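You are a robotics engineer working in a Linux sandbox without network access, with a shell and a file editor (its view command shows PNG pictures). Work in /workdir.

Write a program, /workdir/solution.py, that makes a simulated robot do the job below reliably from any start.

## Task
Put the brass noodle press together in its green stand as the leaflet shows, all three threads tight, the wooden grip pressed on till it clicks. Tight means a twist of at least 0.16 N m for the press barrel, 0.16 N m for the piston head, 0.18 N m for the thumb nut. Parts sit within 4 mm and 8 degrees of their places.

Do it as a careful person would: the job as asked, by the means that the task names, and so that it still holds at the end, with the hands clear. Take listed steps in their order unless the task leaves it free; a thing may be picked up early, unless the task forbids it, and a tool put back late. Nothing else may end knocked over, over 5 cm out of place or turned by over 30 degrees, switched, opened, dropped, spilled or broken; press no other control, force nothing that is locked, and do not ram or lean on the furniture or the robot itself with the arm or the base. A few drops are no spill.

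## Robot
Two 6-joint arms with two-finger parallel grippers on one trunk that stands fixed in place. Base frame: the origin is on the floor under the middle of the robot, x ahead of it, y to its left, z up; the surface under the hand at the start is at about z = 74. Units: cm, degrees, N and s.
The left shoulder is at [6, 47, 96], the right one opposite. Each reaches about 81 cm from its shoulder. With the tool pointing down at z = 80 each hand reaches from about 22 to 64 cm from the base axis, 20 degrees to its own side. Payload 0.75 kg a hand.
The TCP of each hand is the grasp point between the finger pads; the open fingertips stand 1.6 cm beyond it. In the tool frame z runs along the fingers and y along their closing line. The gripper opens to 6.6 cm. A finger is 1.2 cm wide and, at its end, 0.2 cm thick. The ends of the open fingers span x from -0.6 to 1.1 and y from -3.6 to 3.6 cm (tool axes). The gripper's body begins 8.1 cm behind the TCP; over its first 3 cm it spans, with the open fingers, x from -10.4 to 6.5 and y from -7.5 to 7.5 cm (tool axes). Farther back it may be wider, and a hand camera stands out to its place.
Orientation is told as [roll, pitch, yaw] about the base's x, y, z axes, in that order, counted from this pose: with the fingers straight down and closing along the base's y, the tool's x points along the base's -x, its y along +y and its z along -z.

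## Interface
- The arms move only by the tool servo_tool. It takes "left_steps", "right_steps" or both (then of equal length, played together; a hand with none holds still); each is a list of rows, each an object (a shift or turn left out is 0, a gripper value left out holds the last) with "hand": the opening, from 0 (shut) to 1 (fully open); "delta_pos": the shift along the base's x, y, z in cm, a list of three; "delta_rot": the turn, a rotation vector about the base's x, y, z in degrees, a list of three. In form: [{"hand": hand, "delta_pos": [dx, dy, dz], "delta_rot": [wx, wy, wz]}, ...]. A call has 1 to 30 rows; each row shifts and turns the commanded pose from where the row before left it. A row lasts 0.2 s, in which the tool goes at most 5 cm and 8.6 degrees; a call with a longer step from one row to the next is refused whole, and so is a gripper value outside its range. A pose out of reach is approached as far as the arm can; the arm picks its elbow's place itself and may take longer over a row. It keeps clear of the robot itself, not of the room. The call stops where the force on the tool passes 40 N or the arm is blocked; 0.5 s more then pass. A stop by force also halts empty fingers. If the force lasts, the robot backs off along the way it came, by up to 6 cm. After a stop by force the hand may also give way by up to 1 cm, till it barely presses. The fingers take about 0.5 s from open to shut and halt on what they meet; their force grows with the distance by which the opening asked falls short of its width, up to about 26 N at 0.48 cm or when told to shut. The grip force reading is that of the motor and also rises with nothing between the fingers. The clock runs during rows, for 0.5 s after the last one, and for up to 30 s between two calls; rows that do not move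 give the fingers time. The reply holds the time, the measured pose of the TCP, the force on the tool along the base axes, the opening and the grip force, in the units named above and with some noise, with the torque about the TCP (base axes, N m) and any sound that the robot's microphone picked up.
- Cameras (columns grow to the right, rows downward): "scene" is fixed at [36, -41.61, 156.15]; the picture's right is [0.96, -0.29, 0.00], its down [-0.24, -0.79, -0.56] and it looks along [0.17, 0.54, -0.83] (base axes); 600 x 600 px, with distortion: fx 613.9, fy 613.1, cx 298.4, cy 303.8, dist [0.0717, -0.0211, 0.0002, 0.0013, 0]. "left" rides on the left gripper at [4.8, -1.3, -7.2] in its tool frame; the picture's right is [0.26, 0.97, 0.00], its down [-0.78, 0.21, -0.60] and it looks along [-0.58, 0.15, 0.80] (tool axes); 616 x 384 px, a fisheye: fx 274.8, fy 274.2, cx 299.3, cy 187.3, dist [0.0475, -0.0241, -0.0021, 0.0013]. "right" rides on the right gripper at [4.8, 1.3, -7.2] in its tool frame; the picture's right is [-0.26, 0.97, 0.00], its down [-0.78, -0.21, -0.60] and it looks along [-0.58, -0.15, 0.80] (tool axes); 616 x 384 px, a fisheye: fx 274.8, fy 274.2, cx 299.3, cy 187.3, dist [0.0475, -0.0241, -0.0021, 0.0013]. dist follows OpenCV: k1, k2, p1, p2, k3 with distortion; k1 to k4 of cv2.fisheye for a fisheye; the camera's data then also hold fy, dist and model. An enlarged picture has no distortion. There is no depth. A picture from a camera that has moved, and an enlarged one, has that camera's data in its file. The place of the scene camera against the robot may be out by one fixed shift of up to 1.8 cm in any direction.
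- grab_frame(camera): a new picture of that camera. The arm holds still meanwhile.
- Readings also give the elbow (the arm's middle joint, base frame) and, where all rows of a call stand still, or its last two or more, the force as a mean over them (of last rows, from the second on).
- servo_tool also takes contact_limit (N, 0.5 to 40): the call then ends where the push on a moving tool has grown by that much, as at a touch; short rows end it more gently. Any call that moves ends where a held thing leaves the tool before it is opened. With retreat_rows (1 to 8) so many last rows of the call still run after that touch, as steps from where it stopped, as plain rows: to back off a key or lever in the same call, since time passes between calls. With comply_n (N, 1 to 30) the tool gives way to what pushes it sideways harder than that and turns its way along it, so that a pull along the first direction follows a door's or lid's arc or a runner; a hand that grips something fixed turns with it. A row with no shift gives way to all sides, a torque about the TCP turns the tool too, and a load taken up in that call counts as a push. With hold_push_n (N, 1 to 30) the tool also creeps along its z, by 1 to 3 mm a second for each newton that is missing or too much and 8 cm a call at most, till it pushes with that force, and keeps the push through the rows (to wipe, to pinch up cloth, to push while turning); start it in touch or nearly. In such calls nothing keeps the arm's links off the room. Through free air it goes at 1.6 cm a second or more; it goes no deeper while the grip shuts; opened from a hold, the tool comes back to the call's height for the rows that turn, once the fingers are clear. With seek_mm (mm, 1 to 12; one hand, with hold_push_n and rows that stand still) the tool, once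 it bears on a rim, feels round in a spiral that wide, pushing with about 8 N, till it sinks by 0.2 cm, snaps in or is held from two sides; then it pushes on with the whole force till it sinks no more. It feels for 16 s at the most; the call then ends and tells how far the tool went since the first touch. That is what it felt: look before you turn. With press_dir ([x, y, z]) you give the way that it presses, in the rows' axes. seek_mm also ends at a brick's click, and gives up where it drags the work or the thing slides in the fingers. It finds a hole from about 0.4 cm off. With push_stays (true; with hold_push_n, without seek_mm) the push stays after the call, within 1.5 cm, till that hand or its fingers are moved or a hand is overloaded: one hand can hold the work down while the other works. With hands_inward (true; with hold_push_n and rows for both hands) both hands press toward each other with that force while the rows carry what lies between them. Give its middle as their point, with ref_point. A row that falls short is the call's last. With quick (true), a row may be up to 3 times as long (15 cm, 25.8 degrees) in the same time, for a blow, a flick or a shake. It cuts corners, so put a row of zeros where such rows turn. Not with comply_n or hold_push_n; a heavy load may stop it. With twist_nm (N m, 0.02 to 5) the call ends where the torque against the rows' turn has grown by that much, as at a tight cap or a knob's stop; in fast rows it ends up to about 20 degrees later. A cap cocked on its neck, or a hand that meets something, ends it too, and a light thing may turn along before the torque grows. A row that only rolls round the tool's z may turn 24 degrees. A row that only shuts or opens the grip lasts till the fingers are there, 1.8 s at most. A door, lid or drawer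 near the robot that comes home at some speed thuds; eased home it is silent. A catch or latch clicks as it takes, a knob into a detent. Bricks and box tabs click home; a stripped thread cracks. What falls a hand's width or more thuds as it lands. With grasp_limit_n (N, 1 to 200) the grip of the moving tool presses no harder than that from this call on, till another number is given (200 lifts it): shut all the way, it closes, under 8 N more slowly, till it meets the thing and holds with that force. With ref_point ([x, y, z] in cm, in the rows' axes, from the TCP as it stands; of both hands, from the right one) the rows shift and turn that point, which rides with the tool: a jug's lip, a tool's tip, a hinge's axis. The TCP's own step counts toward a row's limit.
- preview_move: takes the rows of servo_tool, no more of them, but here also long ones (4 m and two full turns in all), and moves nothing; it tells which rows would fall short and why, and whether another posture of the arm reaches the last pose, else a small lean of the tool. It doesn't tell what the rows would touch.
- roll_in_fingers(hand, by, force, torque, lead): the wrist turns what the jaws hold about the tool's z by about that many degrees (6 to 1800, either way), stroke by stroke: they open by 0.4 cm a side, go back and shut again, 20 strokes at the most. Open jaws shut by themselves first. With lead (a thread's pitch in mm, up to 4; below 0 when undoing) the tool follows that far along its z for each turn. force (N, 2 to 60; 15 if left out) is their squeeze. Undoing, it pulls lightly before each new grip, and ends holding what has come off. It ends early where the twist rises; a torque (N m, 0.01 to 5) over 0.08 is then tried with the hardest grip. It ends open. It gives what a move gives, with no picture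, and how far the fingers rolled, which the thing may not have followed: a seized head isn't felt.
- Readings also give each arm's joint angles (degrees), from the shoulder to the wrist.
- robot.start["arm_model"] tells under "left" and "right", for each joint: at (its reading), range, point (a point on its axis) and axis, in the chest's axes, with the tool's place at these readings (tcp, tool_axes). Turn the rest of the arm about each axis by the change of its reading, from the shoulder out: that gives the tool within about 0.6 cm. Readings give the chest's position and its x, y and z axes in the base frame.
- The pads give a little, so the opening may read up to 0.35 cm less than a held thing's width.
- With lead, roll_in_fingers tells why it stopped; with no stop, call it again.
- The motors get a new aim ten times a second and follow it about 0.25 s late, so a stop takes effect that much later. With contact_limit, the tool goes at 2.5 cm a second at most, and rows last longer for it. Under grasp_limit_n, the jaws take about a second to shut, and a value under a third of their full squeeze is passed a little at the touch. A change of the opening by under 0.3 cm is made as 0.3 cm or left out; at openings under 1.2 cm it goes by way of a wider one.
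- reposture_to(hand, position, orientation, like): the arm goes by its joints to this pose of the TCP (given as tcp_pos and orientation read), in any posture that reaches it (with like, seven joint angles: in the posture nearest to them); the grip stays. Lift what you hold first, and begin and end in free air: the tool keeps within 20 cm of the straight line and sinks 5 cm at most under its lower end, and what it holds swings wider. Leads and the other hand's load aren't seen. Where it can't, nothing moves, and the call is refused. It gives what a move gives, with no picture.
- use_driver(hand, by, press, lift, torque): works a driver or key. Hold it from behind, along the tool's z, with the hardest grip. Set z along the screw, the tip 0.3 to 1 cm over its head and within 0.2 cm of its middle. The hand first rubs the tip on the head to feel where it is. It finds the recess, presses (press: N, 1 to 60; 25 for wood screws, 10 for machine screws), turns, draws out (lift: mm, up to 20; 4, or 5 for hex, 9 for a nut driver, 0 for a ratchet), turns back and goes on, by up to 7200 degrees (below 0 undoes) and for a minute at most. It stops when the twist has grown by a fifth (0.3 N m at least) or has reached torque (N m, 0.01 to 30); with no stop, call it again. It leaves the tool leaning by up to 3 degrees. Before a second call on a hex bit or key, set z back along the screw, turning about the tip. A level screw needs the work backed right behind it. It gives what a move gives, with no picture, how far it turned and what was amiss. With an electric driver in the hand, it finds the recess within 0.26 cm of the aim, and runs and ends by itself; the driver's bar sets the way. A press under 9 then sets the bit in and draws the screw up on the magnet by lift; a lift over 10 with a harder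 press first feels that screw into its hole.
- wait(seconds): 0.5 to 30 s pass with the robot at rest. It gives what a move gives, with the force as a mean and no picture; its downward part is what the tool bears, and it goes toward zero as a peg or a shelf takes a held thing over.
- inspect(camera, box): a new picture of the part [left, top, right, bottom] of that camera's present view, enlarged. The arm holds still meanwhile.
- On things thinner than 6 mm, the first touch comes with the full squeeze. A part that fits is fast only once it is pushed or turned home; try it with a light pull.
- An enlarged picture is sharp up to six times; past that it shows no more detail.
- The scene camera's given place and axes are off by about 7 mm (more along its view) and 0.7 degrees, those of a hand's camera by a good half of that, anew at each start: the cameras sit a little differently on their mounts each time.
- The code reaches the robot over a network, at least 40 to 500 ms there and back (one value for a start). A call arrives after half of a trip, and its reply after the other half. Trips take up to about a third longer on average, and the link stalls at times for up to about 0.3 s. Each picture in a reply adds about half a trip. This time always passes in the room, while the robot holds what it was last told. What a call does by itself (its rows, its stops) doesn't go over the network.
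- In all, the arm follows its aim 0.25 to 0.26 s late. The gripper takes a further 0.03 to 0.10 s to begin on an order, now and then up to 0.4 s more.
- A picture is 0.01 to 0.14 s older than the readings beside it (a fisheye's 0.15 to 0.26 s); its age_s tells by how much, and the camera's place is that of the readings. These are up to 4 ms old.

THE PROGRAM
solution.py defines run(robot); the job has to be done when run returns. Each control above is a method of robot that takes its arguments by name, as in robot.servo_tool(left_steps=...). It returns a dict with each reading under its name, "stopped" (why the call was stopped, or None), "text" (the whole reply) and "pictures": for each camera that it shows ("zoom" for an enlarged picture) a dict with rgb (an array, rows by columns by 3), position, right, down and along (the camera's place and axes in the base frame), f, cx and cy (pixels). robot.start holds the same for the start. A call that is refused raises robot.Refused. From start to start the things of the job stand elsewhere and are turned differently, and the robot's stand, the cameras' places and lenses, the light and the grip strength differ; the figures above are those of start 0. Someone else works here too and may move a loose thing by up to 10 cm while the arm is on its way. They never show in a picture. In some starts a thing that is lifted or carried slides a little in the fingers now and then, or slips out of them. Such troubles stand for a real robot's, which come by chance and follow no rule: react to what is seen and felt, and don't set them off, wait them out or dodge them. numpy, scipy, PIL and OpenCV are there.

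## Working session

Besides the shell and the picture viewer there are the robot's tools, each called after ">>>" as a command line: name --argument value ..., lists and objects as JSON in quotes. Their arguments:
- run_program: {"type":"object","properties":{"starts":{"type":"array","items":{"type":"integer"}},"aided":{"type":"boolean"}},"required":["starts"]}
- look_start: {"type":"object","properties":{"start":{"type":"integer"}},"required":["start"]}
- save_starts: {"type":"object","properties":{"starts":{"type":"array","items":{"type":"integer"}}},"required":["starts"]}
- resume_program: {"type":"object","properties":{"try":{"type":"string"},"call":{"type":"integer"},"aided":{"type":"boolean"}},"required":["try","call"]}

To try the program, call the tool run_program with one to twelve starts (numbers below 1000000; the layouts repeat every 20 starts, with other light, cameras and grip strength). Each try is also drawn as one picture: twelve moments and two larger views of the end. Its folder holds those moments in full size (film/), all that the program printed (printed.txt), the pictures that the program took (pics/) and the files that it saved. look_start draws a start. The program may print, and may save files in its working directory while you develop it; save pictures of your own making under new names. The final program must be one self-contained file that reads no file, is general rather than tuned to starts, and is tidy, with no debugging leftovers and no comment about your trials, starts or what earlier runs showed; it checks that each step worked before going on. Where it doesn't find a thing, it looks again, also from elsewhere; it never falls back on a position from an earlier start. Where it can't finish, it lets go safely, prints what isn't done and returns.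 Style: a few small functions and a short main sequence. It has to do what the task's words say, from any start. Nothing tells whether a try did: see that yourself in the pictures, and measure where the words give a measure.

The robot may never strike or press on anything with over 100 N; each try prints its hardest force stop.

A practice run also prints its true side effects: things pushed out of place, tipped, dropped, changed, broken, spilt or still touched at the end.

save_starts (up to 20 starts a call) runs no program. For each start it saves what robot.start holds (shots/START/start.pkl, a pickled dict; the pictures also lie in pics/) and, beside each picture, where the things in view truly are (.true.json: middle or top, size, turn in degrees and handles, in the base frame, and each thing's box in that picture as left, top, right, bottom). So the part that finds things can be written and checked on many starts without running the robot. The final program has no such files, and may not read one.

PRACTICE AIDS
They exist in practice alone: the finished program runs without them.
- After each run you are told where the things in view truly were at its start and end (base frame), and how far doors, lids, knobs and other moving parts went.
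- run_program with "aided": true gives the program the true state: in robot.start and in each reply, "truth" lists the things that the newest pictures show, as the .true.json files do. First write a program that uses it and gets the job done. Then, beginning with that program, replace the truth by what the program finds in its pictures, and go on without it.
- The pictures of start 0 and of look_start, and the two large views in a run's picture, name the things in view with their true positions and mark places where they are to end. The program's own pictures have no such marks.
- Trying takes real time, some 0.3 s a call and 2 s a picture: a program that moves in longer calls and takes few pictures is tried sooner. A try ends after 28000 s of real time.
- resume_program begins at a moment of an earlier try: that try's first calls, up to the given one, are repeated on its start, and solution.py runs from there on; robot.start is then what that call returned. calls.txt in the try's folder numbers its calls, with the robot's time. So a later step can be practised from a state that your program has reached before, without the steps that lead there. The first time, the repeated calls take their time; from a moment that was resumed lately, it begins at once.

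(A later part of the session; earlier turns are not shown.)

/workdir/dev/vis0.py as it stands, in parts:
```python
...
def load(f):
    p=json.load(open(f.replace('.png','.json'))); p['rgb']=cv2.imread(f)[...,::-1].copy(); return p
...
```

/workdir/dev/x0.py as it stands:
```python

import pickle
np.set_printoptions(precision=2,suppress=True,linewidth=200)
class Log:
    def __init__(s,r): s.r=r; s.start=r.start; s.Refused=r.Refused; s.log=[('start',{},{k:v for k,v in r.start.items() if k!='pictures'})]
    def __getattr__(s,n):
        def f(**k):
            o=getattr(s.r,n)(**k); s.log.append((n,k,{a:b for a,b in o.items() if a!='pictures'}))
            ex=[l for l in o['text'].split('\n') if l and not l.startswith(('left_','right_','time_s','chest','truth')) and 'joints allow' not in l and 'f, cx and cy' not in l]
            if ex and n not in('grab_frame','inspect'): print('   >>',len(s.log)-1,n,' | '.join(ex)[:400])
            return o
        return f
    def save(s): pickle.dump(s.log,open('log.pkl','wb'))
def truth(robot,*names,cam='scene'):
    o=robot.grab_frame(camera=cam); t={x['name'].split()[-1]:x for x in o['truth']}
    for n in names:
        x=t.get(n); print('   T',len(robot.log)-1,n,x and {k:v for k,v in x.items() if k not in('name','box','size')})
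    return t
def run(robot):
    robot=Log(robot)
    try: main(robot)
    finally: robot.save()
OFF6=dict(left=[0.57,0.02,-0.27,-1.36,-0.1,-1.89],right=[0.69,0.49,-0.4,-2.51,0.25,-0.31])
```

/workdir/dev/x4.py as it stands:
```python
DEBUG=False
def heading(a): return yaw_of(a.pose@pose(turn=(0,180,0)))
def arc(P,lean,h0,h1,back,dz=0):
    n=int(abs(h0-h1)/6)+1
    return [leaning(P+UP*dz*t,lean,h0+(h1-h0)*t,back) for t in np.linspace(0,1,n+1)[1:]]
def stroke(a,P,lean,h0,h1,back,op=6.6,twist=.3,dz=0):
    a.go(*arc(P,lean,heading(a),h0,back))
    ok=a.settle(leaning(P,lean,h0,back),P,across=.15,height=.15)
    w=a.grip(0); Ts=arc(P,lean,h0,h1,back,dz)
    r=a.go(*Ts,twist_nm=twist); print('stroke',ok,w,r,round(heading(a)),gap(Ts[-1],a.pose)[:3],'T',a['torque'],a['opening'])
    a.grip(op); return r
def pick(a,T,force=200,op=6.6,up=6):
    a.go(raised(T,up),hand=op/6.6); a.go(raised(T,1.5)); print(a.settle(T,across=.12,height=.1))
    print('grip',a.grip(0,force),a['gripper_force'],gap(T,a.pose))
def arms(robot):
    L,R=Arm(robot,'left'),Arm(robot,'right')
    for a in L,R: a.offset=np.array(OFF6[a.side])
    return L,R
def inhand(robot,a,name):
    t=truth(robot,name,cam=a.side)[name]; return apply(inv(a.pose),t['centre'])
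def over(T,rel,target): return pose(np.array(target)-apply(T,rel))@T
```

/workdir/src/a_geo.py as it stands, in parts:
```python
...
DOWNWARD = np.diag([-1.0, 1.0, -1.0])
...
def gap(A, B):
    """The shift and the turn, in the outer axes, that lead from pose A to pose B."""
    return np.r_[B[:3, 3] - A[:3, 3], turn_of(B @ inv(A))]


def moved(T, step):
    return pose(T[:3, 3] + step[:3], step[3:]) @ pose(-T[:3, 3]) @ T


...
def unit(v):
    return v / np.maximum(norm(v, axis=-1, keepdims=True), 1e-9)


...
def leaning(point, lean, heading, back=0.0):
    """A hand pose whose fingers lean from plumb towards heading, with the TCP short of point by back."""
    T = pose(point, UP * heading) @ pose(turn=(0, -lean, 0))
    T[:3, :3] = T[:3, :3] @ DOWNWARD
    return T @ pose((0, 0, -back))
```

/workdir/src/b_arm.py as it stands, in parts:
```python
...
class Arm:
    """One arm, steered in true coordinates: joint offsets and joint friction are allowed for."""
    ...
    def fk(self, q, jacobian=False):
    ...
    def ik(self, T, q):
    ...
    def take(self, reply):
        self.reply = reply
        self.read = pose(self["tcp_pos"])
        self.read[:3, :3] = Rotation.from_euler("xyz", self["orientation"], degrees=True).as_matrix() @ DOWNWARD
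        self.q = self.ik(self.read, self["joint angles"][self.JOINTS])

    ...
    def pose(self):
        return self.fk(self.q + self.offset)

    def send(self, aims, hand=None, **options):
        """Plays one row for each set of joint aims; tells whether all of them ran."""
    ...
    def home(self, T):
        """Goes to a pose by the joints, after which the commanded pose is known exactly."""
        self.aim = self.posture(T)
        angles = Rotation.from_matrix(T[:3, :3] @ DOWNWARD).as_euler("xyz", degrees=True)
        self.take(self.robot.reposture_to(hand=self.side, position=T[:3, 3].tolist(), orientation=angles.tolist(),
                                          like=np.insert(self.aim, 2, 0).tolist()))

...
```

```bash
cd /workdir; cat > /tmp/a.py <<'EOF'
import pickle,sys,numpy as np,types
exec(open('src/a_geo.py').read()+open('src/b_arm.py').read())
np.set_printoptions(precision=2,suppress=True,linewidth=200)
for run in ['008_start3']:
    log=pickle.load(open(f'runs/{run}/log.pkl','rb')); print(run,len(log))
    A={s:Arm(types.SimpleNamespace(start=log[0][2]),s) for s in('left','right')}
    for i,(n,k,o) in list(enumerate(log))[3:110]:
        if n=='servo_tool':
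            s='left' if 'left_steps' in k else 'right'; a=A[s]; q0=a.q.copy(); T0=a.read; a.take(o); r=k[s+'_steps']; print(i,len(r),np.sum([x.get('delta_pos',[0]*3) for x in r],0),np.sum([x.get('delta_rot',[0]*3) for x in r],0),a.q-q0,gap(T0,a.read))
        else: print(i,n)
EOF
python3 /tmp/a.py | sed 's/  */ /g' | head -150
```

```text
008_start3 214
3 13 [ 24.1 -26. -13.5] [-16.57 -18.73 -2.95] [-17.09 33.82 -2.41 1.46 -56.34 -60.85] [ 23.65 -5.55 -26.2 -11.13 -22.46 -42.36]
4 1 [-0.02 0.02 -0.01] [0.07 0.07 0. ] [ 0.02 0.17 -0.2 -0.01 -0.07 0.02] [ 0.05 -0.07 -0.05 -0.07 -0.07 0. ]
5 1 [-0.02 0.02 -0.01] [0.07 0.07 0. ] [-0.03 0.03 -0.07 0.17 -0.06 -0.15] [ 0.03 -0.04 0.02 -0.13 -0.01 -0.04]
6 1 [-0.02 0.02 -0.01] [0.07 0.07 0. ] [ 0.01 0.01 -0.03 -0.01 0.01 0.01] [ 0. -0.01 0. 0. 0. 0. ]
7 1 [-0.02 0.02 -0.01] [0.07 0.07 0. ] [ 0.01 0.04 -0.27 -0.03 0.73 0.05] [-0.08 0.06 0.02 0.34 0.37 0. ]
8 1 [-0.02 0.02 -0.01] [0.07 0.07 0. ] [-0.01 0.01 0.04 -0.22 -0.35 0.06] [ 0.11 -0.01 0.01 -0.07 -0.34 -0.02]
9 1 [-0.02 0.02 -0.01] [0.07 0.07 0. ] [ 0.02 0.03 -0.06 -0.01 0.03 0.02] [ 0. -0.02 0. 0. -0. 0. ]
10 1 [-0.02 0.02 -0.01] [0.07 0.07 0. ] [ 0.03 -0.03 0.11 -0.02 0.22 0.05] [-0.11 0.06 -0.07 0.2 0.22 -0. ]
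11 1 [-0.02 0.02 -0.01] [0.07 0.07 0. ] [0. 0. 0. 0. 0. 0.] [ 0. 0. 0. -0. -0. -0.]
12 1 [-0.02 0.02 -0.01] [0.07 0.07 0. ] [-0.01 0.02 -0.03 0.06 0.01 -0.14] [ 0. -0.01 -0.01 -0. -0. -0.1 ]
13 1 [-0.02 0.02 -0.01] [0.07 0.07 0. ] [-0.03 0.05 -0.17 -0. 0.63 -0.01] [-0.07 0.1 -0.03 0.34 0.37 0. ]
14 1 [ 0.02 -0.02 0.01] [-0.07 -0.07 -0. ] [ 0.01 0.01 -0.03 -0.01 0.01 0.01] [ 0. -0.01 0. -0. 0. 0. ]
15 1 [ 0.02 -0.02 0.01] [-0.07 -0.07 -0. ] [ 0.04 -0.03 0.04 -0.26 -0.11 0.13] [ 0.03 0. 0.02 0.07 -0.2 -0.02]
16 1 [ 0.02 -0.02 0.01] [-0.07 -0.07 -0. ] [ 0.01 -0. 0. -0.07 -0. 0.15] [ 0. 0. 0. 0. -0. 0.1]
17 1 [ 0.02 -0.02 0.01] [-0.07 -0.07 -0. ] [ 0.01 0.02 -0.03 -0. 0. 0.01] [ 0. -0.01 -0.01 0. -0. 0. ]
18 1 [ 0.02 -0.02 0.01] [-0.07 -0.07 -0. ] [ 0. 0.03 -0. 0.02 -0.93 -0.02] [ 0.21 -0.2 0.1 -0.61 -0.66 0. ]
19 1 [ 0.02 -0.02 0.01] [-0.07 -0.07 -0. ] [-0. -0.01 0.13 0. -0.12 -0. ] [-0.02 0.02 -0.05 0. -0. -0. ]
20 1 [ 0.02 -0.02 0.01] [-0.07 -0.07 -0. ] [ 0.01 -0.04 0.06 -0.01 -0.02 0.02] [-0.02 0. 0.01 0. -0. -0. ]
21 1 [ 0.02 -0.02 0.01] [-0.07 -0.07 -0. ] [ 0. 0.02 -0.01 -0.01 0.29 0.01] [-0.07 0.06 -0.06 0.2 0.22 -0. ]
22 1 [ 0.02 -0.02 0.01] [-0.07 -0.07 -0. ] [ 0. 0.03 -0.06 -0. 0.03 0. ] [ 0.01 -0.01 0. -0. -0. 0. ]
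23 1 [ 0.02 -0.02 0.01] [-0.07 -0.07 -0. ] [ 0.01 -0.04 0.11 -0. -0.17 0.01] [ 0. -0.01 0. -0.07 -0.07 0. ]
24 1 [ 0.02 -0.02 0.01] [-0.07 -0.07 -0. ] [ 0.01 0.07 -0.19 0. -0.57 -0. ] [ 0.19 -0.19 0.13 -0.48 -0.51 -0. ]
25 1 [ 0.02 -0.02 0.01] [-0.07 -0.07 -0. ] [ 0.01 0.02 -0.03 -0. 0. 0.01] [ 0. -0.01 -0.01 -0. 0. 0. ]
26 1 [ 0.02 -0.02 0.01] [-0.07 -0.07 -0. ] [ 0.01 -0.01 0.03 -0. -0.03 0.01] [-0.01 0. -0.01 -0. 0. 0. ]
27 1 [ 0.02 -0.02 0.01] [-0.07 -0.07 -0. ] [ 0.01 0. 0.03 -0. -0.04 0.01] [-0.01 0. -0.02 -0. 0. 0. ]
28 1 [ 0.02 -0.02 0.01] [-0.07 -0.07 -0. ] [ 0.01 -0.01 0.03 -0. -0.03 0.01] [-0.01 0. -0.01 -0. 0. 0. ]
29 1 [ 0.02 -0.02 0.02] [-0.07 -0.07 -0. ] [-0. -0.03 0.06 0. -0.03 -0. ] [-0.01 0.01 0. -0. 0. 0. ]
30 1 [ 0.02 -0.02 0.02] [-0.07 -0.07 -0. ] [ 0.01 0.01 -0.03 -0.01 0.01 0.01] [ 0. -0.01 0. -0. 0. 0. ]
31 1 [ 0.02 -0.02 0.02] [-0.07 -0.07 -0. ] [-0.01 0.05 -0.08 0.02 -0.68 -0.03] [ 0.18 -0.16 0.09 -0.48 -0.51 0. ]
32 1 [ 0.02 -0.02 0.02] [-0.07 -0.07 -0. ] [ 0.02 -0.01 -0. 0.16 0.31 0.09] [-0.11 0.02 -0.03 0.07 0.34 0.12]
33 1 [ 0.02 -0.02 0.02] [-0.07 -0.07 -0. ] [ 0. 0.01 0. 0. -0.01 -0. ] [ 0. 0. -0.01 -0. 0. 0. ]
34 1 [-0.02 0.02 -0.02] [0.07 0.07 0. ] [0. 0. 0. 0. 0. 0.] [ 0. 0. 0. -0. 0. 0.]
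35 1 [-0.02 0.02 -0.02] [0.07 0.07 0. ] [ 0.01 -0.01 0.03 -0. -0.03 0.01] [-0.01 0. -0.01 -0. 0. 0. ]
36 1 [-0.02 0.02 -0.02] [0.07 0.07 0. ] [ 0.02 0.01 0.08 -0.01 -0.19 0.02] [ 0. -0.02 -0.03 -0.07 -0.07 -0. ]
37 1 [-0.02 0.02 -0.02] [0.07 0.07 0. ] [-0.02 0.02 0. 0.01 -0.02 -0.02] [ 0.01 0.01 -0.02 0. -0. -0. ]
38 1 [-0.02 0.02 -0.02] [0.07 0.07 0. ] [ 0. 0.04 -0.08 -0.01 0.44 0.02] [-0.08 0.07 -0.06 0.27 0.29 -0. ]
39 1 [-0.02 0.02 -0.01] [0.07 0.07 0. ] [ 0.01 -0.01 0.01 -0.01 0.1 0.01] [-0.03 0.02 -0.01 0.07 0.07 -0. ]
40 1 [-0.02 0.02 -0.01] [0.07 0.07 0. ] [ 0.02 0.01 0. -0.01 -0.01 0.02] [-0.01 -0.01 -0.01 -0. -0. 0. ]
41 1 [-0.02 0.02 -0.01] [0.07 0.07 0. ] [-0.01 0. 0.03 0.01 -0.04 -0.01] [ 0. 0.01 -0.02 -0. -0. 0. ]
42 1 [-0.02 0.02 -0.01] [0.07 0.07 0. ] [ 0.01 -0.02 0.13 -0.01 -0.1 0.02] [-0.03 0.01 -0.04 -0. -0. 0. ]
43 1 [-0.02 0.02 -0.01] [0.07 0.07 0. ] [-0.02 0.01 0.07 0. 0.52 -0.01] [-0.14 0.15 -0.13 0.41 0.44 0. ]
44 1 [-0.02 -0.03 -0. ] [-0.1 0.1 0.06] [ 0.01 -0.01 0.03 -0. -0.01 0.01] [-0.01 0. 0. 0. -0. -0. ]
45 1 [-0.02 -0.03 -0. ] [-0.1 0.1 0.06] [ 0. 0.03 -0.06 -0. 0.03 0. ] [ 0.01 -0.01 0. 0. -0. -0. ]
46 1 [-0.02 -0.03 -0. ] [-0.1 0.1 0.06] [ 0. 0.02 -0.07 0.67 -0.25 -0.14] [-0.02 -0.19 0.06 -0.61 0.15 0.16]
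47 1 [-0.02 -0.03 0. ] [-0.1 0.1 0.06] [ 0. -0.02 0.04 0.09 -0.02 0.02] [-0.02 -0.01 0. -0.07 0.06 0.06]
48 1 [-0.02 -0.03 0. ] [-0.1 0.1 0.06] [ 0. 0.01 0. 0. -0.01 -0. ] [ 0. 0. -0.01 -0. -0. -0. ]
49 1 [-0.02 -0.03 0. ] [-0.1 0.1 0.06] [-0.01 -0.01 0. 0.33 0.11 -0.07] [-0.07 -0.03 0. -0.14 0.26 0.08]
50 1 [-0.02 -0.03 0. ] [-0.1 0.1 0.06] [0. 0. 0. 0. 0. 0.] [ 0. 0. 0. 0. 0. -0.]
51 1 [-0.02 -0.03 0. ] [-0.1 0.1 0.06] [-0.02 0. -0.01 0.34 0.21 -0.09] [-0.08 0. -0.02 -0.07 0.33 0.08]
52 1 [-0.02 -0.03 0. ] [-0.1 0.1 0.06] [-0. -0.06 0.05 -0. 0.01 0. ] [-0.01 0.01 0.03 -0. -0. -0. ]
53 1 [-0.02 -0.03 0. ] [-0.1 0.1 0.06] [ 0. 0.03 -0.06 -0. 0.03 0. ] [ 0.01 -0.01 0. -0. -0. -0. ]
54 1 [ 0.02 0.03 -0. ] [ 0.1 -0.1 -0.06] [ 0.01 0.01 -0.03 -0.01 0.01 0.01] [ 0. -0.01 0. -0. -0. -0. ]
55 1 [ 0.02 0.03 -0. ] [ 0.1 -0.1 -0.06] [ 0.01 0. -0.03 -0.01 0.03 0.01] [ 0. -0.01 0.01 -0. -0. -0. ]
56 1 [ 0.02 0.03 -0. ] [ 0.1 -0.1 -0.06] [ 0. 0.03 -0.06 -0. 0.03 0. ] [ 0.01 -0.01 0. -0. -0. -0. ]
57 1 [ 0.02 0.03 -0. ] [ 0.1 -0.1 -0.06] [0. 0. 0. 0. 0. 0.] [ 0. 0. 0. -0. -0. -0.]
58 1 [ 0.02 0.03 -0. ] [ 0.1 -0.1 -0.06] [ 0.01 0.06 -0.11 0.09 -0.03 -0.42] [ 0.02 -0.06 0.01 0. -0.14 -0.36]
59 1 [ 0.02 0.03 -0. ] [ 0.1 -0.1 -0.06] [ 0.03 -0.04 0.11 -0.59 0.24 0.21] [-0.02 0.16 -0.06 0.54 -0.09 -0.1 ]
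60 1 [ 0.02 0.03 -0. ] [ 0.1 -0.1 -0.06] [-0.01 0.02 -0.03 0. 0.01 -0.01] [ 0.01 0. 0. -0. 0. -0. ]
61 1 [0.02 0.03 0. ] [ 0.1 -0.1 -0.06] [-0. 0.01 -0.04 -0.09 0.03 -0.02] [ 0.02 0.01 0.01 0.07 -0.06 -0.06]
62 1 [0.02 0.03 0. ] [ 0.1 -0.1 -0.06] [ 0.01 0.06 -0.11 -0.78 -0.35 0.4 ] [ 0.23 0.02 0.05 0.13 -0.67 0.04]
63 1 [0.02 0.03 0. ] [ 0.1 -0.1 -0.06] [-0.02 -0. 0.03 0.08 -0.02 -0.17] [ 0. 0.01 -0.01 -0. -0. -0.1 ]
64 1 [0.02 0.02 0. ] [ 0.1 -0.1 -0.06] [-0. -0.02 0.06 0. -0.04 -0. ] [-0.01 0.01 -0.01 -0. 0. 0. ]
65 1 [0.02 0.02 0. ] [ 0.1 -0.1 -0.06] [ 0.01 -0.01 0.03 -0. -0.03 0.01] [-0.01 0. -0.01 -0. 0. 0. ]
66 1 [0.02 0.02 0. ] [ 0.1 -0.1 -0.06] [ 0.01 -0.03 0.01 -0.28 0.41 -0.05] [-0.06 0.13 -0.04 0.47 0.1 -0.18]
67 1 [0.02 0.02 0. ] [ 0.1 -0.1 -0.06] [ 0. 0.01 0.01 -0.18 -0.12 -0.05] [ 0.05 0.01 0. 0.06 -0.2 -0.12]
68 1 [0.02 0.02 0. ] [ 0.1 -0.1 -0.06] [ 0.01 0. -0.03 -0.01 0.03 0.01] [ 0. -0.01 0.01 0. 0. -0. ]
69 1 [0.02 0.02 0. ] [ 0.1 -0.1 -0.06] [-0. -0.02 0.02 -0.09 -0. -0.03] [ 0.01 0.02 0.01 0.07 -0.06 -0.06]
70 1 [0.02 0.02 0. ] [ 0.1 -0.1 -0.06] [0. 0. 0. 0. 0. 0.] [ 0. 0. 0. 0. 0. -0.]
71 1 [0.02 0.02 0. ] [ 0.1 -0.1 -0.06] [-0. 0.06 -0. -0.71 -0.47 0.26] [ 0.21 0.03 0. 0.12 -0.67 -0.06]
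72 1 [0.02 0.02 0. ] [ 0.1 -0.1 -0.06] [-0. -0.02 0.06 0. -0.04 -0. ] [-0.01 0.01 -0.01 0. 0. -0. ]
73 1 [0.02 0.02 0. ] [ 0.1 -0.1 -0.06] [ 0.01 -0.01 0.03 -0. -0.03 0.01] [-0.01 0. -0.01 0. 0. -0. ]
74 1 [-0.02 -0.02 -0. ] [-0.1 0.1 0.06] [ 0. 0.01 0. -0. -0.01 0. ] [ 0. 0. -0.01 0. 0. -0. ]
75 1 [-0.02 -0.02 -0. ] [-0.1 0.1 0.06] [-0. -0.02 0.06 0. -0.04 -0. ] [-0.01 0.01 -0.01 0. 0. -0. ]
76 1 [-0.02 -0.02 -0. ] [-0.1 0.1 0.06] [ 0.02 0.01 -0.04 0.25 0.33 0.1 ] [-0.12 0. -0.03 0.01 0.41 0.18]
77 1 [-0.02 -0.02 -0. ] [-0.1 0.1 0.06] [-0. 0. -0. 0. 0. -0.] [ 0. 0. 0. 0. -0. 0.]
78 1 [-0.02 -0.02 -0. ] [-0.1 0.1 0.06] [ 0.01 0.01 -0.03 -0. 0.01 0.01] [ 0. -0.01 0. 0. -0. 0. ]
79 1 [-0.02 -0.02 -0. ] [-0.1 0.1 0.06] [ 0.01 -0.02 0.03 -0. -0.01 0.01] [-0.01 0. 0. 0. -0. 0. ]
80 1 [-0.02 -0.02 -0. ] [-0.1 0.1 0.06] [-0.05 -0.06 0.12 0.36 0.14 -0.13] [-0.09 0.04 -0.03 -0.06 0.33 0.08]
81 1 [-0.02 -0.02 -0. ] [-0.1 0.1 0.06] [ 0.04 0.01 -0.02 0.55 -0.08 -0.1 ] [-0.09 -0.15 0.02 -0.4 0.24 0.1 ]
82 1 [-0.02 -0.02 -0. ] [-0.1 0.1 0.06] [-0.01 0. -0.03 0.1 0.02 0. ] [ 0. -0.01 0.01 -0.07 0.06 0.06]
83 1 [-0.02 -0.02 -0. ] [-0.1 0.1 0.06] [0. 0. 0. 0. 0. 0.] [0. 0. 0. 0. 0. 0.]
84 1 [-0.05 -0.05 0. ] [-0. -0. -0.06] [0. 0. 0. 0. 0. 0.] [0. 0. 0. 0. 0. 0.]
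85 1 [-0.05 -0.05 0. ] [ 0. 0. -0.06] [ 0.01 0.01 -0.03 -0.01 0.01 0.01] [ 0. -0.01 0. 0. 0. 0. ]
86 1 [-0.05 -0.05 0. ] [ 0. -0. -0.06] [0. 0. 0. 0. 0. 0.] [0. 0. 0. 0. 0. 0.]
87 1 [-0.05 -0.05 0. ] [-0. 0. -0.06] [ 0. 0. -0. 0.06 0. -0.14] [-0.01 -0.01 0. 0. 0. -0.1 ]
88 1 [-0.05 -0.05 0. ] [ 0. -0. -0.06] [ 0.11 0.09 -0.13 -0.07 0.04 0.16] [-0.05 -0.1 -0.02 -0. -0. -0. ]
89 1 [-0.05 -0.05 0. ] [-0. -0. -0.06] [ 0.12 -0.05 0.07 -0.07 -0.01 0.16] [-0.09 -0.07 0.02 -0. -0. -0. ]
90 1 [-0.05 -0.05 0. ] [ 0. -0. -0.06] [ 0.04 0.01 -0.03 -0.02 0.01 0.05] [-0.02 -0.03 0. -0. -0. -0. ]
91 1 [-0.05 -0.05 0. ] [-0. 0. -0.06] [ 0.08 -0. 0.06 -0.05 -0.16 0.11] [-0.04 -0.07 -0.01 -0.07 -0.07 0. ]
92 1 [-0.05 -0.05 0. ] [ 0. 0. -0.06] [ 0.05 0.02 -0.07 -0.12 0.15 0.05] [-0.03 -0.01 0. 0.14 0.01 -0.06]
93 1 [-0.05 -0.05 0. ] [-0. -0. -0.06] [ 0.12 0.03 -0.05 -0.01 0.01 0.03] [-0.08 -0.1 -0.01 -0. 0. -0.1 ]
94 1 [0.05 0.05 0. ] [0. 0. 0.06] [ 0. -0.01 -0. 0.06 0.01 -0.14] [-0.01 -0.01 0.01 0. 0. -0.1 ]
95 1 [0.05 0.05 0. ] [-0. -0. 0.06] [ 0.01 0.01 -0.03 -0. 0.01 0.01] [ 0. -0.01 0. -0. -0. 0. ]
96 1 [0.05 0.05 0. ] [ 0. -0. 0.06] [ 0. -0. 0. 0. -0. 0.] [ 0. 0. 0. -0. -0. 0.]
97 1 [0.05 0.05 0. ] [-0. 0. 0.06] [-0.01 -0.04 0.1 0.01 -0.17 -0.01] [ 0.01 0. 0. -0.07 -0.07 0. ]
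98 1 [0.05 0.05 0. ] [0. 0. 0.06] [ 0.02 0. -0. -0.04 0. -0.13] [-0.01 -0.01 0. 0.07 -0.06 -0.16]
99 1 [0.05 0.05 0. ] [-0. 0. 0.06] [-0.01 -0.01 0.03 0.07 -0.01 -0.15] [-0.01 0. 0. -0. -0. -0.1 ]
100 1 [0.05 0.05 0. ] [ 0. -0. 0.06] [-0.1 0.04 -0.09 0.15 0.25 -0.1 ] [ 0.02 0.08 -0.02 0.07 0.21 0.06]
101 1 [0.05 0.05 0. ] [-0. 0. 0.06] [-0.05 -0. -0.02 0.12 0.12 -0.04] [0. 0.04 0. 0. 0.14 0.06]
102 1 [0.05 0.05 0. ] [-0. -0. 0.06] [-0.18 -0.04 0.06 0.2 0.09 -0.22] [0.07 0.14 0. 0. 0.14 0.06]
103 1 [0.05 0.05 0. ] [0. 0. 0.06] [ 0.01 -0.02 0.05 -0.06 -0.13 0.14] [ 0.02 -0.01 0.01 -0.07 -0.07 0.1 ]
104 1 [0.05 0.05 0. ] [-0. 0. 0.06] [-0.03 -0.01 -0.01 0.02 0.01 -0.04] [ 0.02 0.02 0.01 -0. 0. 0. ]
105 1 [0.04 0.05 0. ] [0. 0. 0.06] [-0.09 0.05 -0.16 -0.06 -0.3 0.14] [ 0.2 -0.03 0.08 -0.27 -0.29 0.2 ]
106 1 [0.04 0.05 0. ] [-0. 0. 0.06] [-0.02 0. -0. 0.01 0. -0.02] [ 0.01 0.01 0. -0. -0. 0. ]
107 1 [0.04 0.05 0. ] [-0. -0. 0.06] [-0.16 -0.01 0.07 0.13 -0.16 -0.06] [ 0.11 0.09 -0.01 -0.13 -0.01 0.16]
108 1 [0.04 0.05 0. ] [0. 0. 0.06] [-0.02 0.01 0.03 -0.05 -0.05 0.1 ] [ 0.02 0.03 -0.03 0. 0. 0.1 ]
109 1 [0.04 0.05 0. ] [-0. 0. 0.06] [-0.16 -0.01 0.01 0.1 0.01 -0.22] [ 0.1 0.11 0.01 -0. -0. -0. ]
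```

```bash
cd /workdir; cat > dev/x5.py <<'EOF'
DEBUG=False
def repo(a,q):
    T=a.fk(q); angles = Rotation.from_matrix(T[:3, :3] @ DOWNWARD).as_euler("xyz", degrees=True)
    a.aim=q.copy(); a.take(a.robot.reposture_to(hand=a.side, position=T[:3, 3].tolist(), orientation=angles.tolist(),like=np.insert(q, 2, 0).tolist()))
def main(robot):
    L,R=arms(robot)
    L.home(leaning((25,32,95),0,-40))
    R.home(leaning((51,4,98),43,70,back=.9)); f=open('out.txt','w')
    def show(tag): print(tag,R.reply['time_s'],R.aim-R.q,R.q,file=f)
    show('home')
    for i in range(4): R.send([R.aim]); show('zero')
    for i in range(3): repo(R,R.aim); show('same')
    for j,st,n in((4,.1,10),(4,-.1,10),(2,.15,10),(2,-.15,10),(0,.1,8)):
        for i in range(n): repo(R,R.aim+np.eye(6)[j]*st); show(f'repo{j}')
    for j,st,n in((5,.1,12),(4,.1,10),(4,-.1,10),(2,.15,10),(2,-.15,10)):
        for i in range(n): R.send([R.aim+np.eye(6)[j]*st]); show(f'servo{j}')
    f.close()
EOF
cat src/a_geo.py src/b_arm.py dev/x0.py dev/x4.py dev/x5.py > solution.py
```

```text
(no output)
```

>>> run_program --starts '[6]' --aided true

```text
start 6: the program ran to its end; ended at 106 s after 109 calls; force stops 0; side effects: none; picture: runs/025_start6/film.png
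truly, at the start (base frame, cm): lugged ring middle [48.1, 20.0, 75.6], turned -80.0 degrees; noodle disc middle [48.1, 31.0, 76.0], turned -90.0 degrees; press crank middle [47.1, -13.2, 76.7], turned -78.0 degrees; steel washer middle [47.1, -24.0, 75.8], turned -90.0 degrees; press barrel middle [61.1, 24.0, 79.1], turned -105.0 degrees; piston head middle [62.1, -13.0, 81.3], turned -90.0 degrees; thumb nut middle [55.1, -24.0, 75.8], turned -90.0 degrees; crank grip middle [63.1, -24.0, 77.1], turned -90.0 degrees; press stand middle [51.1, 4.0, 75.9], turned -90.0 degrees; press board middle [57.1, 4.0, 74.9], turned -90.0 degrees
truly, at the end (base frame, cm): lugged ring middle [48.1, 20.0, 75.6], turned -80.0 degrees; noodle disc middle [48.1, 31.0, 76.0], turned -90.0 degrees; press crank middle [47.1, -13.2, 76.7], turned -78.0 degrees; steel washer middle [47.1, -24.0, 75.8], turned -90.0 degrees; press barrel middle [61.1, 24.0, 79.1], turned -105.0 degrees; piston head middle [62.1, -13.0, 81.3], turned -90.0 degrees; thumb nut middle [55.1, -24.0, 75.8], turned -90.0 degrees; crank grip middle [63.1, -24.0, 77.1], turned -90.0 degrees; press stand middle [51.1, 4.0, 75.9], turned -90.0 degrees; press board middle [57.1, 4.0, 74.9], turned -90.0 degrees; noodle press leaflet middle [84.6, 5.4, 87.3], turned -90.0 degrees; yellow napkin middle [52.6, 56.5, 75.6], its own corners [[56.7, 60.0, 74.1], [61.0, 49.7, 75.0], [53.3, 43.6, 74.1], [39.4, 67.2, 74.1]], 34% lying open
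```

```bash
cd /workdir; sed 's/  */ /g' runs/025_start6/out.txt
```

```text
home 4.5 [-0.13 -0.52 -1.31 0.2 -0.34 0.18] [ 43.29 44.16 48.29 22.79 52.32 -35.2 ]
zero 5.4 [-0.14 -0.68 -1.06 0.23 -0.3 0.05] [ 43.3 44.32 48.04 22.77 52.28 -35.07]
zero 6.3 [-0.14 -0.7 -1. 0.23 -0.34 0.04] [ 43.29 44.34 47.98 22.76 52.32 -35.06]
zero 7.3 [-0.14 -0.74 -0.9 0.25 -0.39 0.01] [ 43.29 44.39 47.88 22.74 52.37 -35.03]
zero 8.2 [-0.12 -0.79 -0.8 0.26 -0.44 0. ] [ 43.28 44.43 47.78 22.74 52.43 -35.02]
same 9.2 [-0.1 -0.74 -0.92 0.15 -0.31 0.1 ] [ 43.26 44.38 47.9 22.84 52.29 -35.12]
same 10.1 [-0.1 -0.82 -0.72 0.19 -0.41 0.05] [ 43.26 44.47 47.7 22.81 52.4 -35.06]
same 11.0 [-0.1 -0.87 -0.64 0.2 -0.44 0.03] [ 43.26 44.51 47.62 22.8 52.43 -35.05]
repo4 11.9 [-0.13 -0.84 -0.67 0.32 -0.27 -0.06] [ 43.29 44.48 47.65 22.68 52.36 -34.96]
repo4 12.9 [-0.11 -0.88 -0.61 0.24 -0.12 -0.01] [ 43.27 44.52 47.59 22.75 52.31 -35.01]
repo4 13.8 [-0.13 -0.85 -0.65 0.29 -0.1 -0.12] [ 43.29 44.5 47.63 22.71 52.39 -34.89]
repo4 14.8 [-0.1 -0.85 -0.69 0.07 0.05 0.05] [ 43.25 44.5 47.67 22.92 52.34 -35.07]
repo4 15.8 [-0.1 -0.91 -0.59 0.16 0.02 -0.03] [ 43.26 44.55 47.57 22.83 52.46 -34.99]
repo4 16.8 [-0.1 -0.88 -0.97 0.02 0.43 0.1 ] [ 43.25 44.52 47.95 22.97 52.16 -35.12]
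repo4 17.8 [-0.09 -0.87 -0.98 0.02 0.28 0.02] [ 43.25 44.51 47.96 22.97 52.4 -35.04]
repo4 18.7 [-0.09 -0.87 -1. 0.01 0.4 0.03] [ 43.25 44.51 47.98 22.98 52.39 -35.05]
repo4 19.6 [-0.07 -0.93 -0.87 0.2 0.18 0.06] [ 43.23 44.58 47.85 22.79 52.71 -35.08]
repo4 20.5 [-0.08 -0.85 -1.09 0.25 -0.04 0.05] [ 43.24 44.49 48.07 22.74 53.03 -35.07]
repo4 21.5 [-0.08 -0.84 -1.08 0.26 -0.16 0.05] [ 43.24 44.49 48.06 22.73 53.04 -35.06]
repo4 22.4 [-0.08 -0.89 -0.98 0.27 -0.31 0.02] [ 43.24 44.53 47.96 22.72 53.09 -35.04]
repo4 23.3 [-0.08 -1. -0.39 0.31 -0.78 -0. ] [ 43.24 44.65 47.37 22.68 53.47 -35.02]
repo4 24.2 [-0.09 -0.97 -0.48 0.29 -0.47 0.03] [ 43.25 44.62 47.46 22.7 53.05 -35.05]
repo4 25.2 [-0.1 -0.96 -0.5 0.37 -0.51 -0.1 ] [ 43.26 44.61 47.48 22.63 53. -34.92]
repo4 26.2 [-0.05 -0.99 -0.46 0.18 -0.12 0.06] [ 43.21 44.63 47.44 22.81 52.51 -35.07]
repo4 27.1 [-0.05 -0.99 -0.49 0.17 -0.19 0.07] [ 43.21 44.63 47.47 22.82 52.47 -35.09]
repo4 28.0 [-0.07 -1.02 -0.42 0.27 -0.41 -0.01] [ 43.22 44.66 47.4 22.73 52.6 -35.01]
repo4 28.9 [-0.07 -1.02 -0.42 0.27 -0.51 -0.01] [ 43.22 44.66 47.4 22.73 52.6 -35.01]
repo4 29.9 [-0.07 -1.06 -0.38 0.26 -0.25 -0. ] [ 43.22 44.7 47.36 22.74 52.23 -35.02]
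repo2 30.8 [-0.05 -1.06 -0.26 0.16 -0.02 0.01] [ 43.21 44.7 47.39 22.83 52.01 -35.03]
repo2 31.8 [-0.05 -1.1 -0.05 0.02 -0.11 0.02] [ 43.2 44.74 47.33 22.97 52.1 -35.04]
repo2 32.7 [-0.05 -1.1 -0.75 -0.08 0.26 0.25] [ 43.21 44.74 48.18 23.07 51.73 -35.27]
repo2 33.6 [-0.01 -1.07 -0.7 0.03 -0.09 0.38] [ 43.17 44.71 48.28 22.96 52.08 -35.4 ]
repo2 34.6 [-0.04 -1.11 -0.41 0.09 -0.52 0.29] [ 43.2 44.76 48.14 22.91 52.51 -35.31]
repo2 35.5 [-0.08 -1.03 -0.66 -0. 0.14 0.19] [ 43.24 44.68 48.54 22.99 51.84 -35.21]
repo2 36.4 [-0.02 -1.02 -0.8 -0.23 0.32 0.47] [ 43.18 44.67 48.83 23.22 51.67 -35.48]
repo2 37.4 [-0.01 -1.11 -0.51 -0.32 -0.04 0.43] [ 43.17 44.75 48.69 23.31 52.02 -35.45]
repo2 38.3 [-0.01 -1.02 -0.7 0.27 0.21 0.21] [ 43.17 44.66 49.03 22.72 51.78 -35.23]
repo2 39.2 [-0.03 -1.1 -0.45 0.19 -0.1 0.16] [ 43.19 44.75 48.93 22.8 52.08 -35.18]
repo2 40.1 [-0.03 -1.07 -0.71 0.17 -0.03 0.2 ] [ 43.19 44.71 49.04 22.82 52.02 -35.21]
repo2 41.1 [-0.05 -1.07 -0.76 0.26 -0.46 0.17] [ 43.2 44.72 48.94 22.73 52.44 -35.18]
repo2 42.0 [-0.05 -1. -0.66 0.25 -0.56 0.16] [ 43.21 44.65 48.69 22.74 52.55 -35.17]
repo2 43.0 [-0. -1.08 -0.57 0.12 -0.68 0.08] [ 43.16 44.73 48.45 22.88 52.67 -35.09]
repo2 44.0 [-0.02 -1.04 -0.74 0.37 0.15 -0.01] [ 43.18 44.68 48.47 22.63 51.84 -35. ]
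repo2 44.9 [-0.01 -1. -0.96 0.03 0.01 -0.01] [ 43.17 44.64 48.54 22.97 51.98 -35.01]
repo2 45.8 [-0. -1.07 -0.92 0.03 -0.37 0.02] [ 43.16 44.71 48.35 22.96 52.35 -35.04]
repo2 46.8 [-0.03 -1.11 -0.79 0.15 -0.07 -0.13] [ 43.19 44.76 48.07 22.85 52.06 -34.89]
repo2 47.7 [-0.01 -1.15 -0.88 0.07 -0.15 -0. ] [ 43.17 44.79 48.01 22.92 52.13 -35.01]
repo2 48.6 [-0.02 -1.06 -0.94 0.14 -0.43 -0.03] [ 43.17 44.7 47.92 22.86 52.41 -34.99]
repo0 49.6 [ 0.11 -1.07 -0.61 0.1 -0.55 0. ] [ 43.14 44.72 47.59 22.89 52.53 -35.02]
repo0 50.5 [ 0.21 -1.17 -0.36 0.26 -0.74 -0.07] [ 43.15 44.82 47.34 22.73 52.73 -34.95]
repo0 51.5 [ 0.24 -1.1 -0.52 0.38 -0.58 -0.17] [ 43.22 44.74 47.5 22.61 52.57 -34.84]
repo0 52.4 [ 0.3 -1.12 -0.47 0.42 -0.6 -0.23] [ 43.26 44.76 47.45 22.58 52.59 -34.78]
repo0 53.4 [ 0.26 -1.11 -0.43 0.21 -0.64 -0.3 ] [ 43.39 44.76 47.41 22.78 52.62 -34.72]
repo0 54.3 [ 0.3 -1.11 -0.4 0.26 -0.65 -0.38] [ 43.45 44.75 47.38 22.74 52.63 -34.64]
repo0 55.2 [ 0.33 -1.15 -0.26 0.27 -0.74 -0.4 ] [ 43.53 44.79 47.24 22.72 52.73 -34.62]
repo0 56.2 [ 0.3 -1.17 -0.22 0.29 -0.75 -0.44] [ 43.65 44.82 47.2 22.7 52.74 -34.58]
servo5 57.1 [ 0.29 -1.17 -0.22 0.3 -0.74 -0.35] [ 43.67 44.82 47.2 22.69 52.73 -34.56]
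servo5 58.0 [ 0.29 -1.21 -0.16 0.24 -0.81 -0.14] [ 43.66 44.85 47.14 22.76 52.8 -34.67]
servo5 59.0 [ 0.3 -1.16 -0.3 0.14 -0.65 0.05] [ 43.66 44.8 47.28 22.86 52.64 -34.77]
servo5 60.0 [ 0.27 -1.11 -0.39 0.25 -0.54 0.07] [ 43.69 44.75 47.37 22.74 52.53 -34.69]
servo5 60.9 [ 0.29 -1.12 -0.36 0.16 -0.48 0.24] [ 43.66 44.77 47.34 22.83 52.47 -34.76]
servo5 61.9 [ 0.28 -1.12 -0.38 0.17 -0.46 0.33] [ 43.68 44.77 47.36 22.82 52.44 -34.75]
servo5 62.9 [ 0.27 -1.19 -0.24 0.2 -0.52 0.39] [ 43.69 44.83 47.22 22.8 52.51 -34.7 ]
servo5 63.9 [ 0.24 -1.13 -0.69 0.21 -0.21 0.42] [ 43.72 44.78 47.67 22.79 52.2 -34.64]
servo5 64.8 [ 0.23 -1.14 -0.72 0.19 -0.06 0.47] [ 43.72 44.78 47.7 22.8 52.04 -34.58]
servo5 65.7 [ 0.23 -1.12 -0.79 0.18 -0. 0.58] [ 43.73 44.76 47.77 22.81 51.99 -34.6 ]
servo5 66.6 [ 0.21 -1.12 -0.79 0.19 0. 0.67] [ 43.75 44.76 47.77 22.8 51.98 -34.58]
servo5 67.6 [ 0.15 -1.1 -1.22 0.27 0.39 0.34] [ 43.81 44.74 48.2 22.72 51.6 -34.16]
servo4 68.5 [ 0.15 -1.06 -1.26 0.16 0.07 0.4 ] [ 43.8 44.71 48.24 22.83 52.02 -34.22]
servo4 69.5 [ 0.15 -1.15 -1.03 0.21 0.04 0.33] [ 43.8 44.79 48.01 22.79 52.15 -34.15]
servo4 70.4 [ 0.11 -1.1 -1.12 0.36 0.14 0.13] [ 43.85 44.74 48.1 22.63 52.14 -33.95]
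servo4 71.4 [ 0.11 -1. -1.3 0.26 0.4 0.23] [ 43.84 44.65 48.28 22.73 51.98 -34.04]
servo4 72.3 [ 0.1 -1.02 -1.24 0.28 0.47 0.2 ] [ 43.85 44.67 48.22 22.71 52.01 -34.02]
servo4 73.2 [ 0.14 -1.07 -1.17 0.16 0.49 0.29] [ 43.82 44.72 48.15 22.83 52.1 -34.11]
servo4 74.2 [ 0.13 -1.12 -0.74 0.45 -0.4 -0.11] [ 43.82 44.76 47.72 22.54 53.08 -33.71]
servo4 75.2 [ 0.14 -1.07 -0.86 0.36 -0.16 -0.02] [ 43.82 44.71 47.84 22.63 52.94 -33.8 ]
servo4 76.1 [ 0.13 -1.09 -0.78 0.38 -0.1 -0.06] [ 43.83 44.73 47.76 22.61 52.99 -33.76]
servo4 77.1 [ 0.14 -1.14 -0.8 0.31 0.29 0.02] [ 43.82 44.78 47.78 22.68 52.7 -33.84]
servo4 78.1 [ 0.13 -1.14 -0.82 0.32 0.21 0.01] [ 43.83 44.79 47.8 22.67 52.68 -33.83]
servo4 79.0 [ 0.11 -1.15 -0.79 0.41 0.01 -0.07] [ 43.85 44.79 47.77 22.58 52.78 -33.75]
servo4 79.9 [ 0.09 -1.15 -0.77 0.42 -0.1 -0.09] [ 43.86 44.79 47.75 22.57 52.79 -33.72]
servo4 81.1 [ 0.11 -1.12 -0.79 0.27 -0.29 -0.07] [ 43.85 44.76 47.77 22.72 52.88 -33.75]
servo4 82.0 [ 0.11 -1.13 -0.79 0.02 -0.02 -0.05] [ 43.85 44.77 47.77 22.97 52.51 -33.77]
servo4 83.1 [ 0.1 -1.11 -0.85 0.01 -0.09 -0.04] [ 43.86 44.75 47.83 22.98 52.47 -33.78]
servo4 84.0 [ 0.08 -1.11 -0.8 0.11 -0.31 -0.13] [ 43.88 44.75 47.78 22.88 52.59 -33.69]
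servo4 85.0 [ 0.08 -1.11 -0.78 0.11 -0.42 -0.14] [ 43.88 44.75 47.76 22.88 52.61 -33.68]
servo4 85.9 [ 0.09 -1.14 -0.8 0.1 0.12 -0.01] [ 43.87 44.78 47.78 22.9 51.97 -33.81]
servo4 86.9 [ 0.08 -1.12 -0.86 0.09 0.05 0. ] [ 43.87 44.76 47.84 22.9 51.93 -33.82]
servo2 87.8 [ 0.08 -1.12 -0.71 0.09 0.05 0. ] [ 43.87 44.76 47.84 22.9 51.93 -33.82]
servo2 88.8 [ 0.07 -1.15 -0.5 0.14 0.18 -0.05] [ 43.89 44.8 47.78 22.85 51.81 -33.77]
servo2 89.7 [ 0.09 -1.13 -0.69 -0.04 0.18 0.17] [ 43.87 44.77 48.12 23.03 51.8 -33.99]
servo2 90.6 [ 0.12 -1.09 -0.93 -0.17 0.37 0.23] [ 43.84 44.73 48.51 23.16 51.61 -34.04]
servo2 91.6 [ 0.07 -1.07 -0.84 0.39 0.35 0.07] [ 43.89 44.71 48.57 22.6 51.64 -33.88]
servo2 92.5 [ 0.08 -1.13 -0.63 0.35 0.2 0.1 ] [ 43.88 44.77 48.51 22.65 51.78 -33.92]
servo2 93.4 [ 0.07 -1.21 -0.39 0.43 0.11 0.04] [ 43.89 44.85 48.42 22.56 51.87 -33.85]
servo2 94.5 [ 0.05 -1.1 -0.87 0.38 0.17 0.04] [ 43.9 44.74 49.05 22.61 51.81 -33.86]
servo2 95.4 [ 0.05 -1.09 -0.75 0.19 0.1 0.01] [ 43.9 44.73 49.08 22.8 51.88 -33.83]
servo2 96.4 [ 0.02 -1.1 -0.91 0.18 0.09 0. ] [ 43.94 44.75 49.39 22.81 51.89 -33.82]
servo2 97.3 [ 0.02 -1.07 -1.07 0.18 -0.29 -0.02] [ 43.93 44.71 49.4 22.81 52.27 -33.8 ]
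servo2 98.2 [ 0.06 -1.03 -1.15 0.14 -0.21 0.17] [ 43.9 44.67 49.33 22.86 52.19 -33.98]
servo2 99.1 [ 0.07 -1.13 -0.56 0.29 -0.46 0.05] [ 43.89 44.77 48.59 22.7 52.44 -33.87]
servo2 100.1 [ 0.06 -1.13 -0.68 0.34 -0.46 0.09] [ 43.89 44.78 48.56 22.65 52.45 -33.9 ]
servo2 101.0 [ 0.06 -1.15 -0.75 0.08 -0.31 0.09] [ 43.89 44.79 48.48 22.92 52.3 -33.9 ]
servo2 101.9 [ 0.07 -1.09 -1.03 -0.06 -0.18 0.13] [ 43.88 44.73 48.61 23.06 52.16 -33.95]
servo2 102.9 [ 0.07 -1.1 -0.95 -0.1 -0.19 0.17] [ 43.88 44.75 48.38 23.09 52.18 -33.99]
servo2 103.8 [ 0.04 -1.1 -1.08 0.04 -0.16 0.05] [ 43.92 44.74 48.36 22.96 52.14 -33.87]
servo2 104.8 [ 0.03 -1.14 -0.77 0.18 -0.42 -0.01] [ 43.93 44.78 47.9 22.82 52.4 -33.8 ]
servo2 105.7 [ 0.06 -1.04 -0.52 0.14 -0.63 0.19] [ 43.89 44.68 47.5 22.85 52.62 -34.01]
```

```bash
cd /workdir; cat > dev/fr2.py <<'EOF'
import sys; sys.path.insert(0,'dev')
from fr1 import *
def tr(run,side):
    log=pickle.load(open(f'runs/{run}/log.pkl','rb'))
    a=Arm(types.SimpleNamespace(start=log[0][2]),side); C=None; out=[]
    for i,(n,k,o) in enumerate(log):
        if n=='reposture_to' and k['hand']==side:
            C=pose(k['position']); C[:3,:3]=Rotation.from_euler('xyz',k['orientation'],degrees=True).as_matrix()@DOWNWARD
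        elif n=='servo_tool' and side+'_steps' in k and C is not None:
            for r in k[side+'_steps']: C=moved(C,np.r_[r.get('delta_pos',[0]*3),r.get('delta_rot',[0]*3)])
            if o['stopped']: C=None; continue
        else: continue
        a.take(o); out.append((C.copy(),a.q.copy(),a.read.copy()))
    return a,out
if __name__=='__main__':
    a,D=tr('025_start6','right')
    Rm=lambda M:Rotation.from_matrix(M)
    def rnd(x,s): return np.round(x/s)*s
    def orth(M): U,_,V=np.linalg.svd(M); return U@V
    def gs(M,o):
        x=unit(M[:,o[0]]); y=unit(M[:,o[1]]-x*(x@M[:,o[1]])); N=np.zeros((3,3)); N[:,o[0]]=x; N[:,o[1]]=y; k=3-sum(o); N[:,k]=np.cross(N[:,(k+1)%3],N[:,(k+2)%3]); return N
    cands={'none':lambda M:M}
    for s in(.001,.002,.005,.01,.02,np.radians(.5),np.radians(1)):
        cands[f'quat{s:.4f}']=lambda M,s=s:Rotation.from_quat(rnd(Rm(M).as_quat(),s)).as_matrix()
        cands[f'rotvec{s:.4f}']=lambda M,s=s:Rotation.from_rotvec(rnd(Rm(M).as_rotvec(),s)).as_matrix()
        cands[f'rotvecD{s:.4f}']=lambda M,s=s:Rotation.from_rotvec(rnd(Rm(M@DOWNWARD).as_rotvec(),s)).as_matrix()@DOWNWARD
        for e in('xyz','XYZ','zyx','ZYZ'):
            cands[f'{e}{s:.4f}']=lambda M,s=s,e=e:Rotation.from_euler(e,rnd(Rm(M).as_euler(e),s)).as_matrix()
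            cands[f'{e}D{s:.4f}']=lambda M,s=s,e=e:Rotation.from_euler(e,rnd(Rm(M@DOWNWARD).as_euler(e),s)).as_matrix()@DOWNWARD
        cands[f'mat{s:.4f}']=lambda M,s=s:orth(rnd(M,s))
        cands[f'matq{s:.4f}']=lambda M,s=s:Rm(rnd(M,s)).as_matrix()
        for o in((0,1),(1,0),(2,0),(2,1),(0,2),(1,2)): cands[f'gs{o}{s:.4f}']=lambda M,s=s,o=o:gs(rnd(M,s),o)
    res=[]
    for n,f in cands.items():
        E=[]
        for C,q,T in D[5:]:
            C2=C.copy(); C2[:3,:3]=f(C[:3,:3]); E.append(gap(T,C2)[3:])
        E=np.array(E); res.append((np.sqrt(np.diff(E,axis=0).var(0).sum()),n,E.std(0)))
    for r in sorted(res,key=lambda r:r[0])[:12]: print(r)
    print([r for r in res if r[1]=='none'])
EOF
python3 dev/fr2.py
```

```text
(np.float64(0.24432267840735794), 'xyzD0.0010', array([0.21, 0.23, 0.17]))
(np.float64(0.24524815171854317), 'xyz0.0010', array([0.21, 0.23, 0.18]))
(np.float64(0.2465530796170607), 'none', array([0.21, 0.23, 0.17]))
(np.float64(0.24834605214267727), 'rotvec0.0010', array([0.21, 0.23, 0.17]))
(np.float64(0.2485874500278412), 'matq0.0010', array([0.21, 0.23, 0.17]))
(np.float64(0.24858745002784202), 'mat0.0010', array([0.21, 0.23, 0.17]))
(np.float64(0.2488742294947927), 'gs(1, 0)0.0010', array([0.21, 0.23, 0.17]))
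(np.float64(0.24903120972768605), 'ZYZ0.0010', array([0.21, 0.23, 0.17]))
(np.float64(0.24932502463668849), 'rotvecD0.0010', array([0.21, 0.23, 0.17]))
(np.float64(0.2495917954291075), 'gs(2, 1)0.0010', array([0.22, 0.23, 0.17]))
(np.float64(0.24970666627569824), 'gs(1, 2)0.0010', array([0.21, 0.23, 0.17]))
(np.float64(0.24980117280419706), 'matq0.0020', array([0.22, 0.23, 0.18]))
[(np.float64(0.2465530796170607), 'none', array([0.21, 0.23, 0.17]))]
```

```bash
cd /workdir; cat > dev/fr3.py <<'EOF'
import sys; sys.path.insert(0,'dev')
from fr2 import *
a,D=tr('025_start6','right'); D=D[5:]
Q=np.array([d[1] for d in D]); A0=np.array([a.ik(C,q) for C,q,T in D]); Ji=[inv(a.fk(q,True)[1]) for q in A0]
def score(A):
    tot=[]
    for j in(2,3,4,5):
        sag=np.median(A[:,j]-Q[:,j])+np.linspace(-.3,.3,7)[:,None]; p=np.linspace(0,.7,8)[None]
        e=0
        for i in range(1,len(A)): e=e+(np.clip(Q[i-1,j],A[i,j]-sag-p,A[i,j]-sag+p)-Q[i,j])**2
        tot.append(np.sqrt(e.min()/len(A)))
    return np.array(tot)
Rm=lambda M:Rotation.from_matrix(M)
def rnd(x,s): return np.round(x/s)*s
def orth(M): U,_,V=np.linalg.svd(M); return U@V
cands={'none':lambda M:M}
import itertools
frames=Rotation.create_group('O').as_matrix()
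for s in(.005,.01,.02,np.radians(.5),np.radians(1)):
  cands[f'mat{s:.4f}']=lambda M,s=s:orth(rnd(M,s))
  for k,F in enumerate(frames):
    cands[f'quat{k}_{s:.4f}']=lambda M,s=s,F=F:Rotation.from_quat(rnd(Rm(M@F).as_quat(),s)).as_matrix()@F.T
    cands[f'rotvec{k}_{s:.4f}']=lambda M,s=s,F=F:Rotation.from_rotvec(rnd(Rm(M@F).as_rotvec(),s)).as_matrix()@F.T
    for e in('xyz','XYZ'):
        cands[f'{e}{k}_{s:.4f}']=lambda M,s=s,e=e,F=F:Rotation.from_euler(e,rnd(Rm(M@F).as_euler(e),s)).as_matrix()@F.T
res=[]
for n,f in cands.items():
    A=np.array([q+J[:,3:]@Rm(f(d[0][:3,:3])@d[0][:3,:3].T).as_rotvec(degrees=True) for d,q,J in zip(D,A0,Ji)])
    s=score(A); res.append((norm(s),n,s))
for r in sorted(res,key=lambda r:r[0])[:8]: print(r)
print([r for r in res if r[1]=='none'])
EOF
time python3 dev/fr3.py
```

```text
(np.float64(0.3242239223785952), 'rotvec18_0.0050', array([0.18, 0.12, 0.22, 0.1 ]))
(np.float64(0.3245853949121367), 'XYZ7_0.0100', array([0.18, 0.12, 0.22, 0.1 ]))
(np.float64(0.32584976778914054), 'rotvec15_0.0050', array([0.19, 0.12, 0.22, 0.1 ]))
(np.float64(0.327093318535136), 'none', array([0.18, 0.12, 0.22, 0.1 ]))
(np.float64(0.32949062448148086), 'XYZ9_0.0100', array([0.19, 0.12, 0.22, 0.1 ]))
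(np.float64(0.32990701408553075), 'mat0.0050', array([0.19, 0.12, 0.22, 0.1 ]))
(np.float64(0.33005699885458145), 'XYZ20_0.0100', array([0.19, 0.11, 0.22, 0.1 ]))
(np.float64(0.3301353675315066), 'rotvec14_0.0087', array([0.2 , 0.11, 0.21, 0.1 ]))
[(np.float64(0.327093318535136), 'none', array([0.18, 0.12, 0.22, 0.1 ]))]
real	0m7.361s
user	0m7.506s
sys	0m0.052s
```

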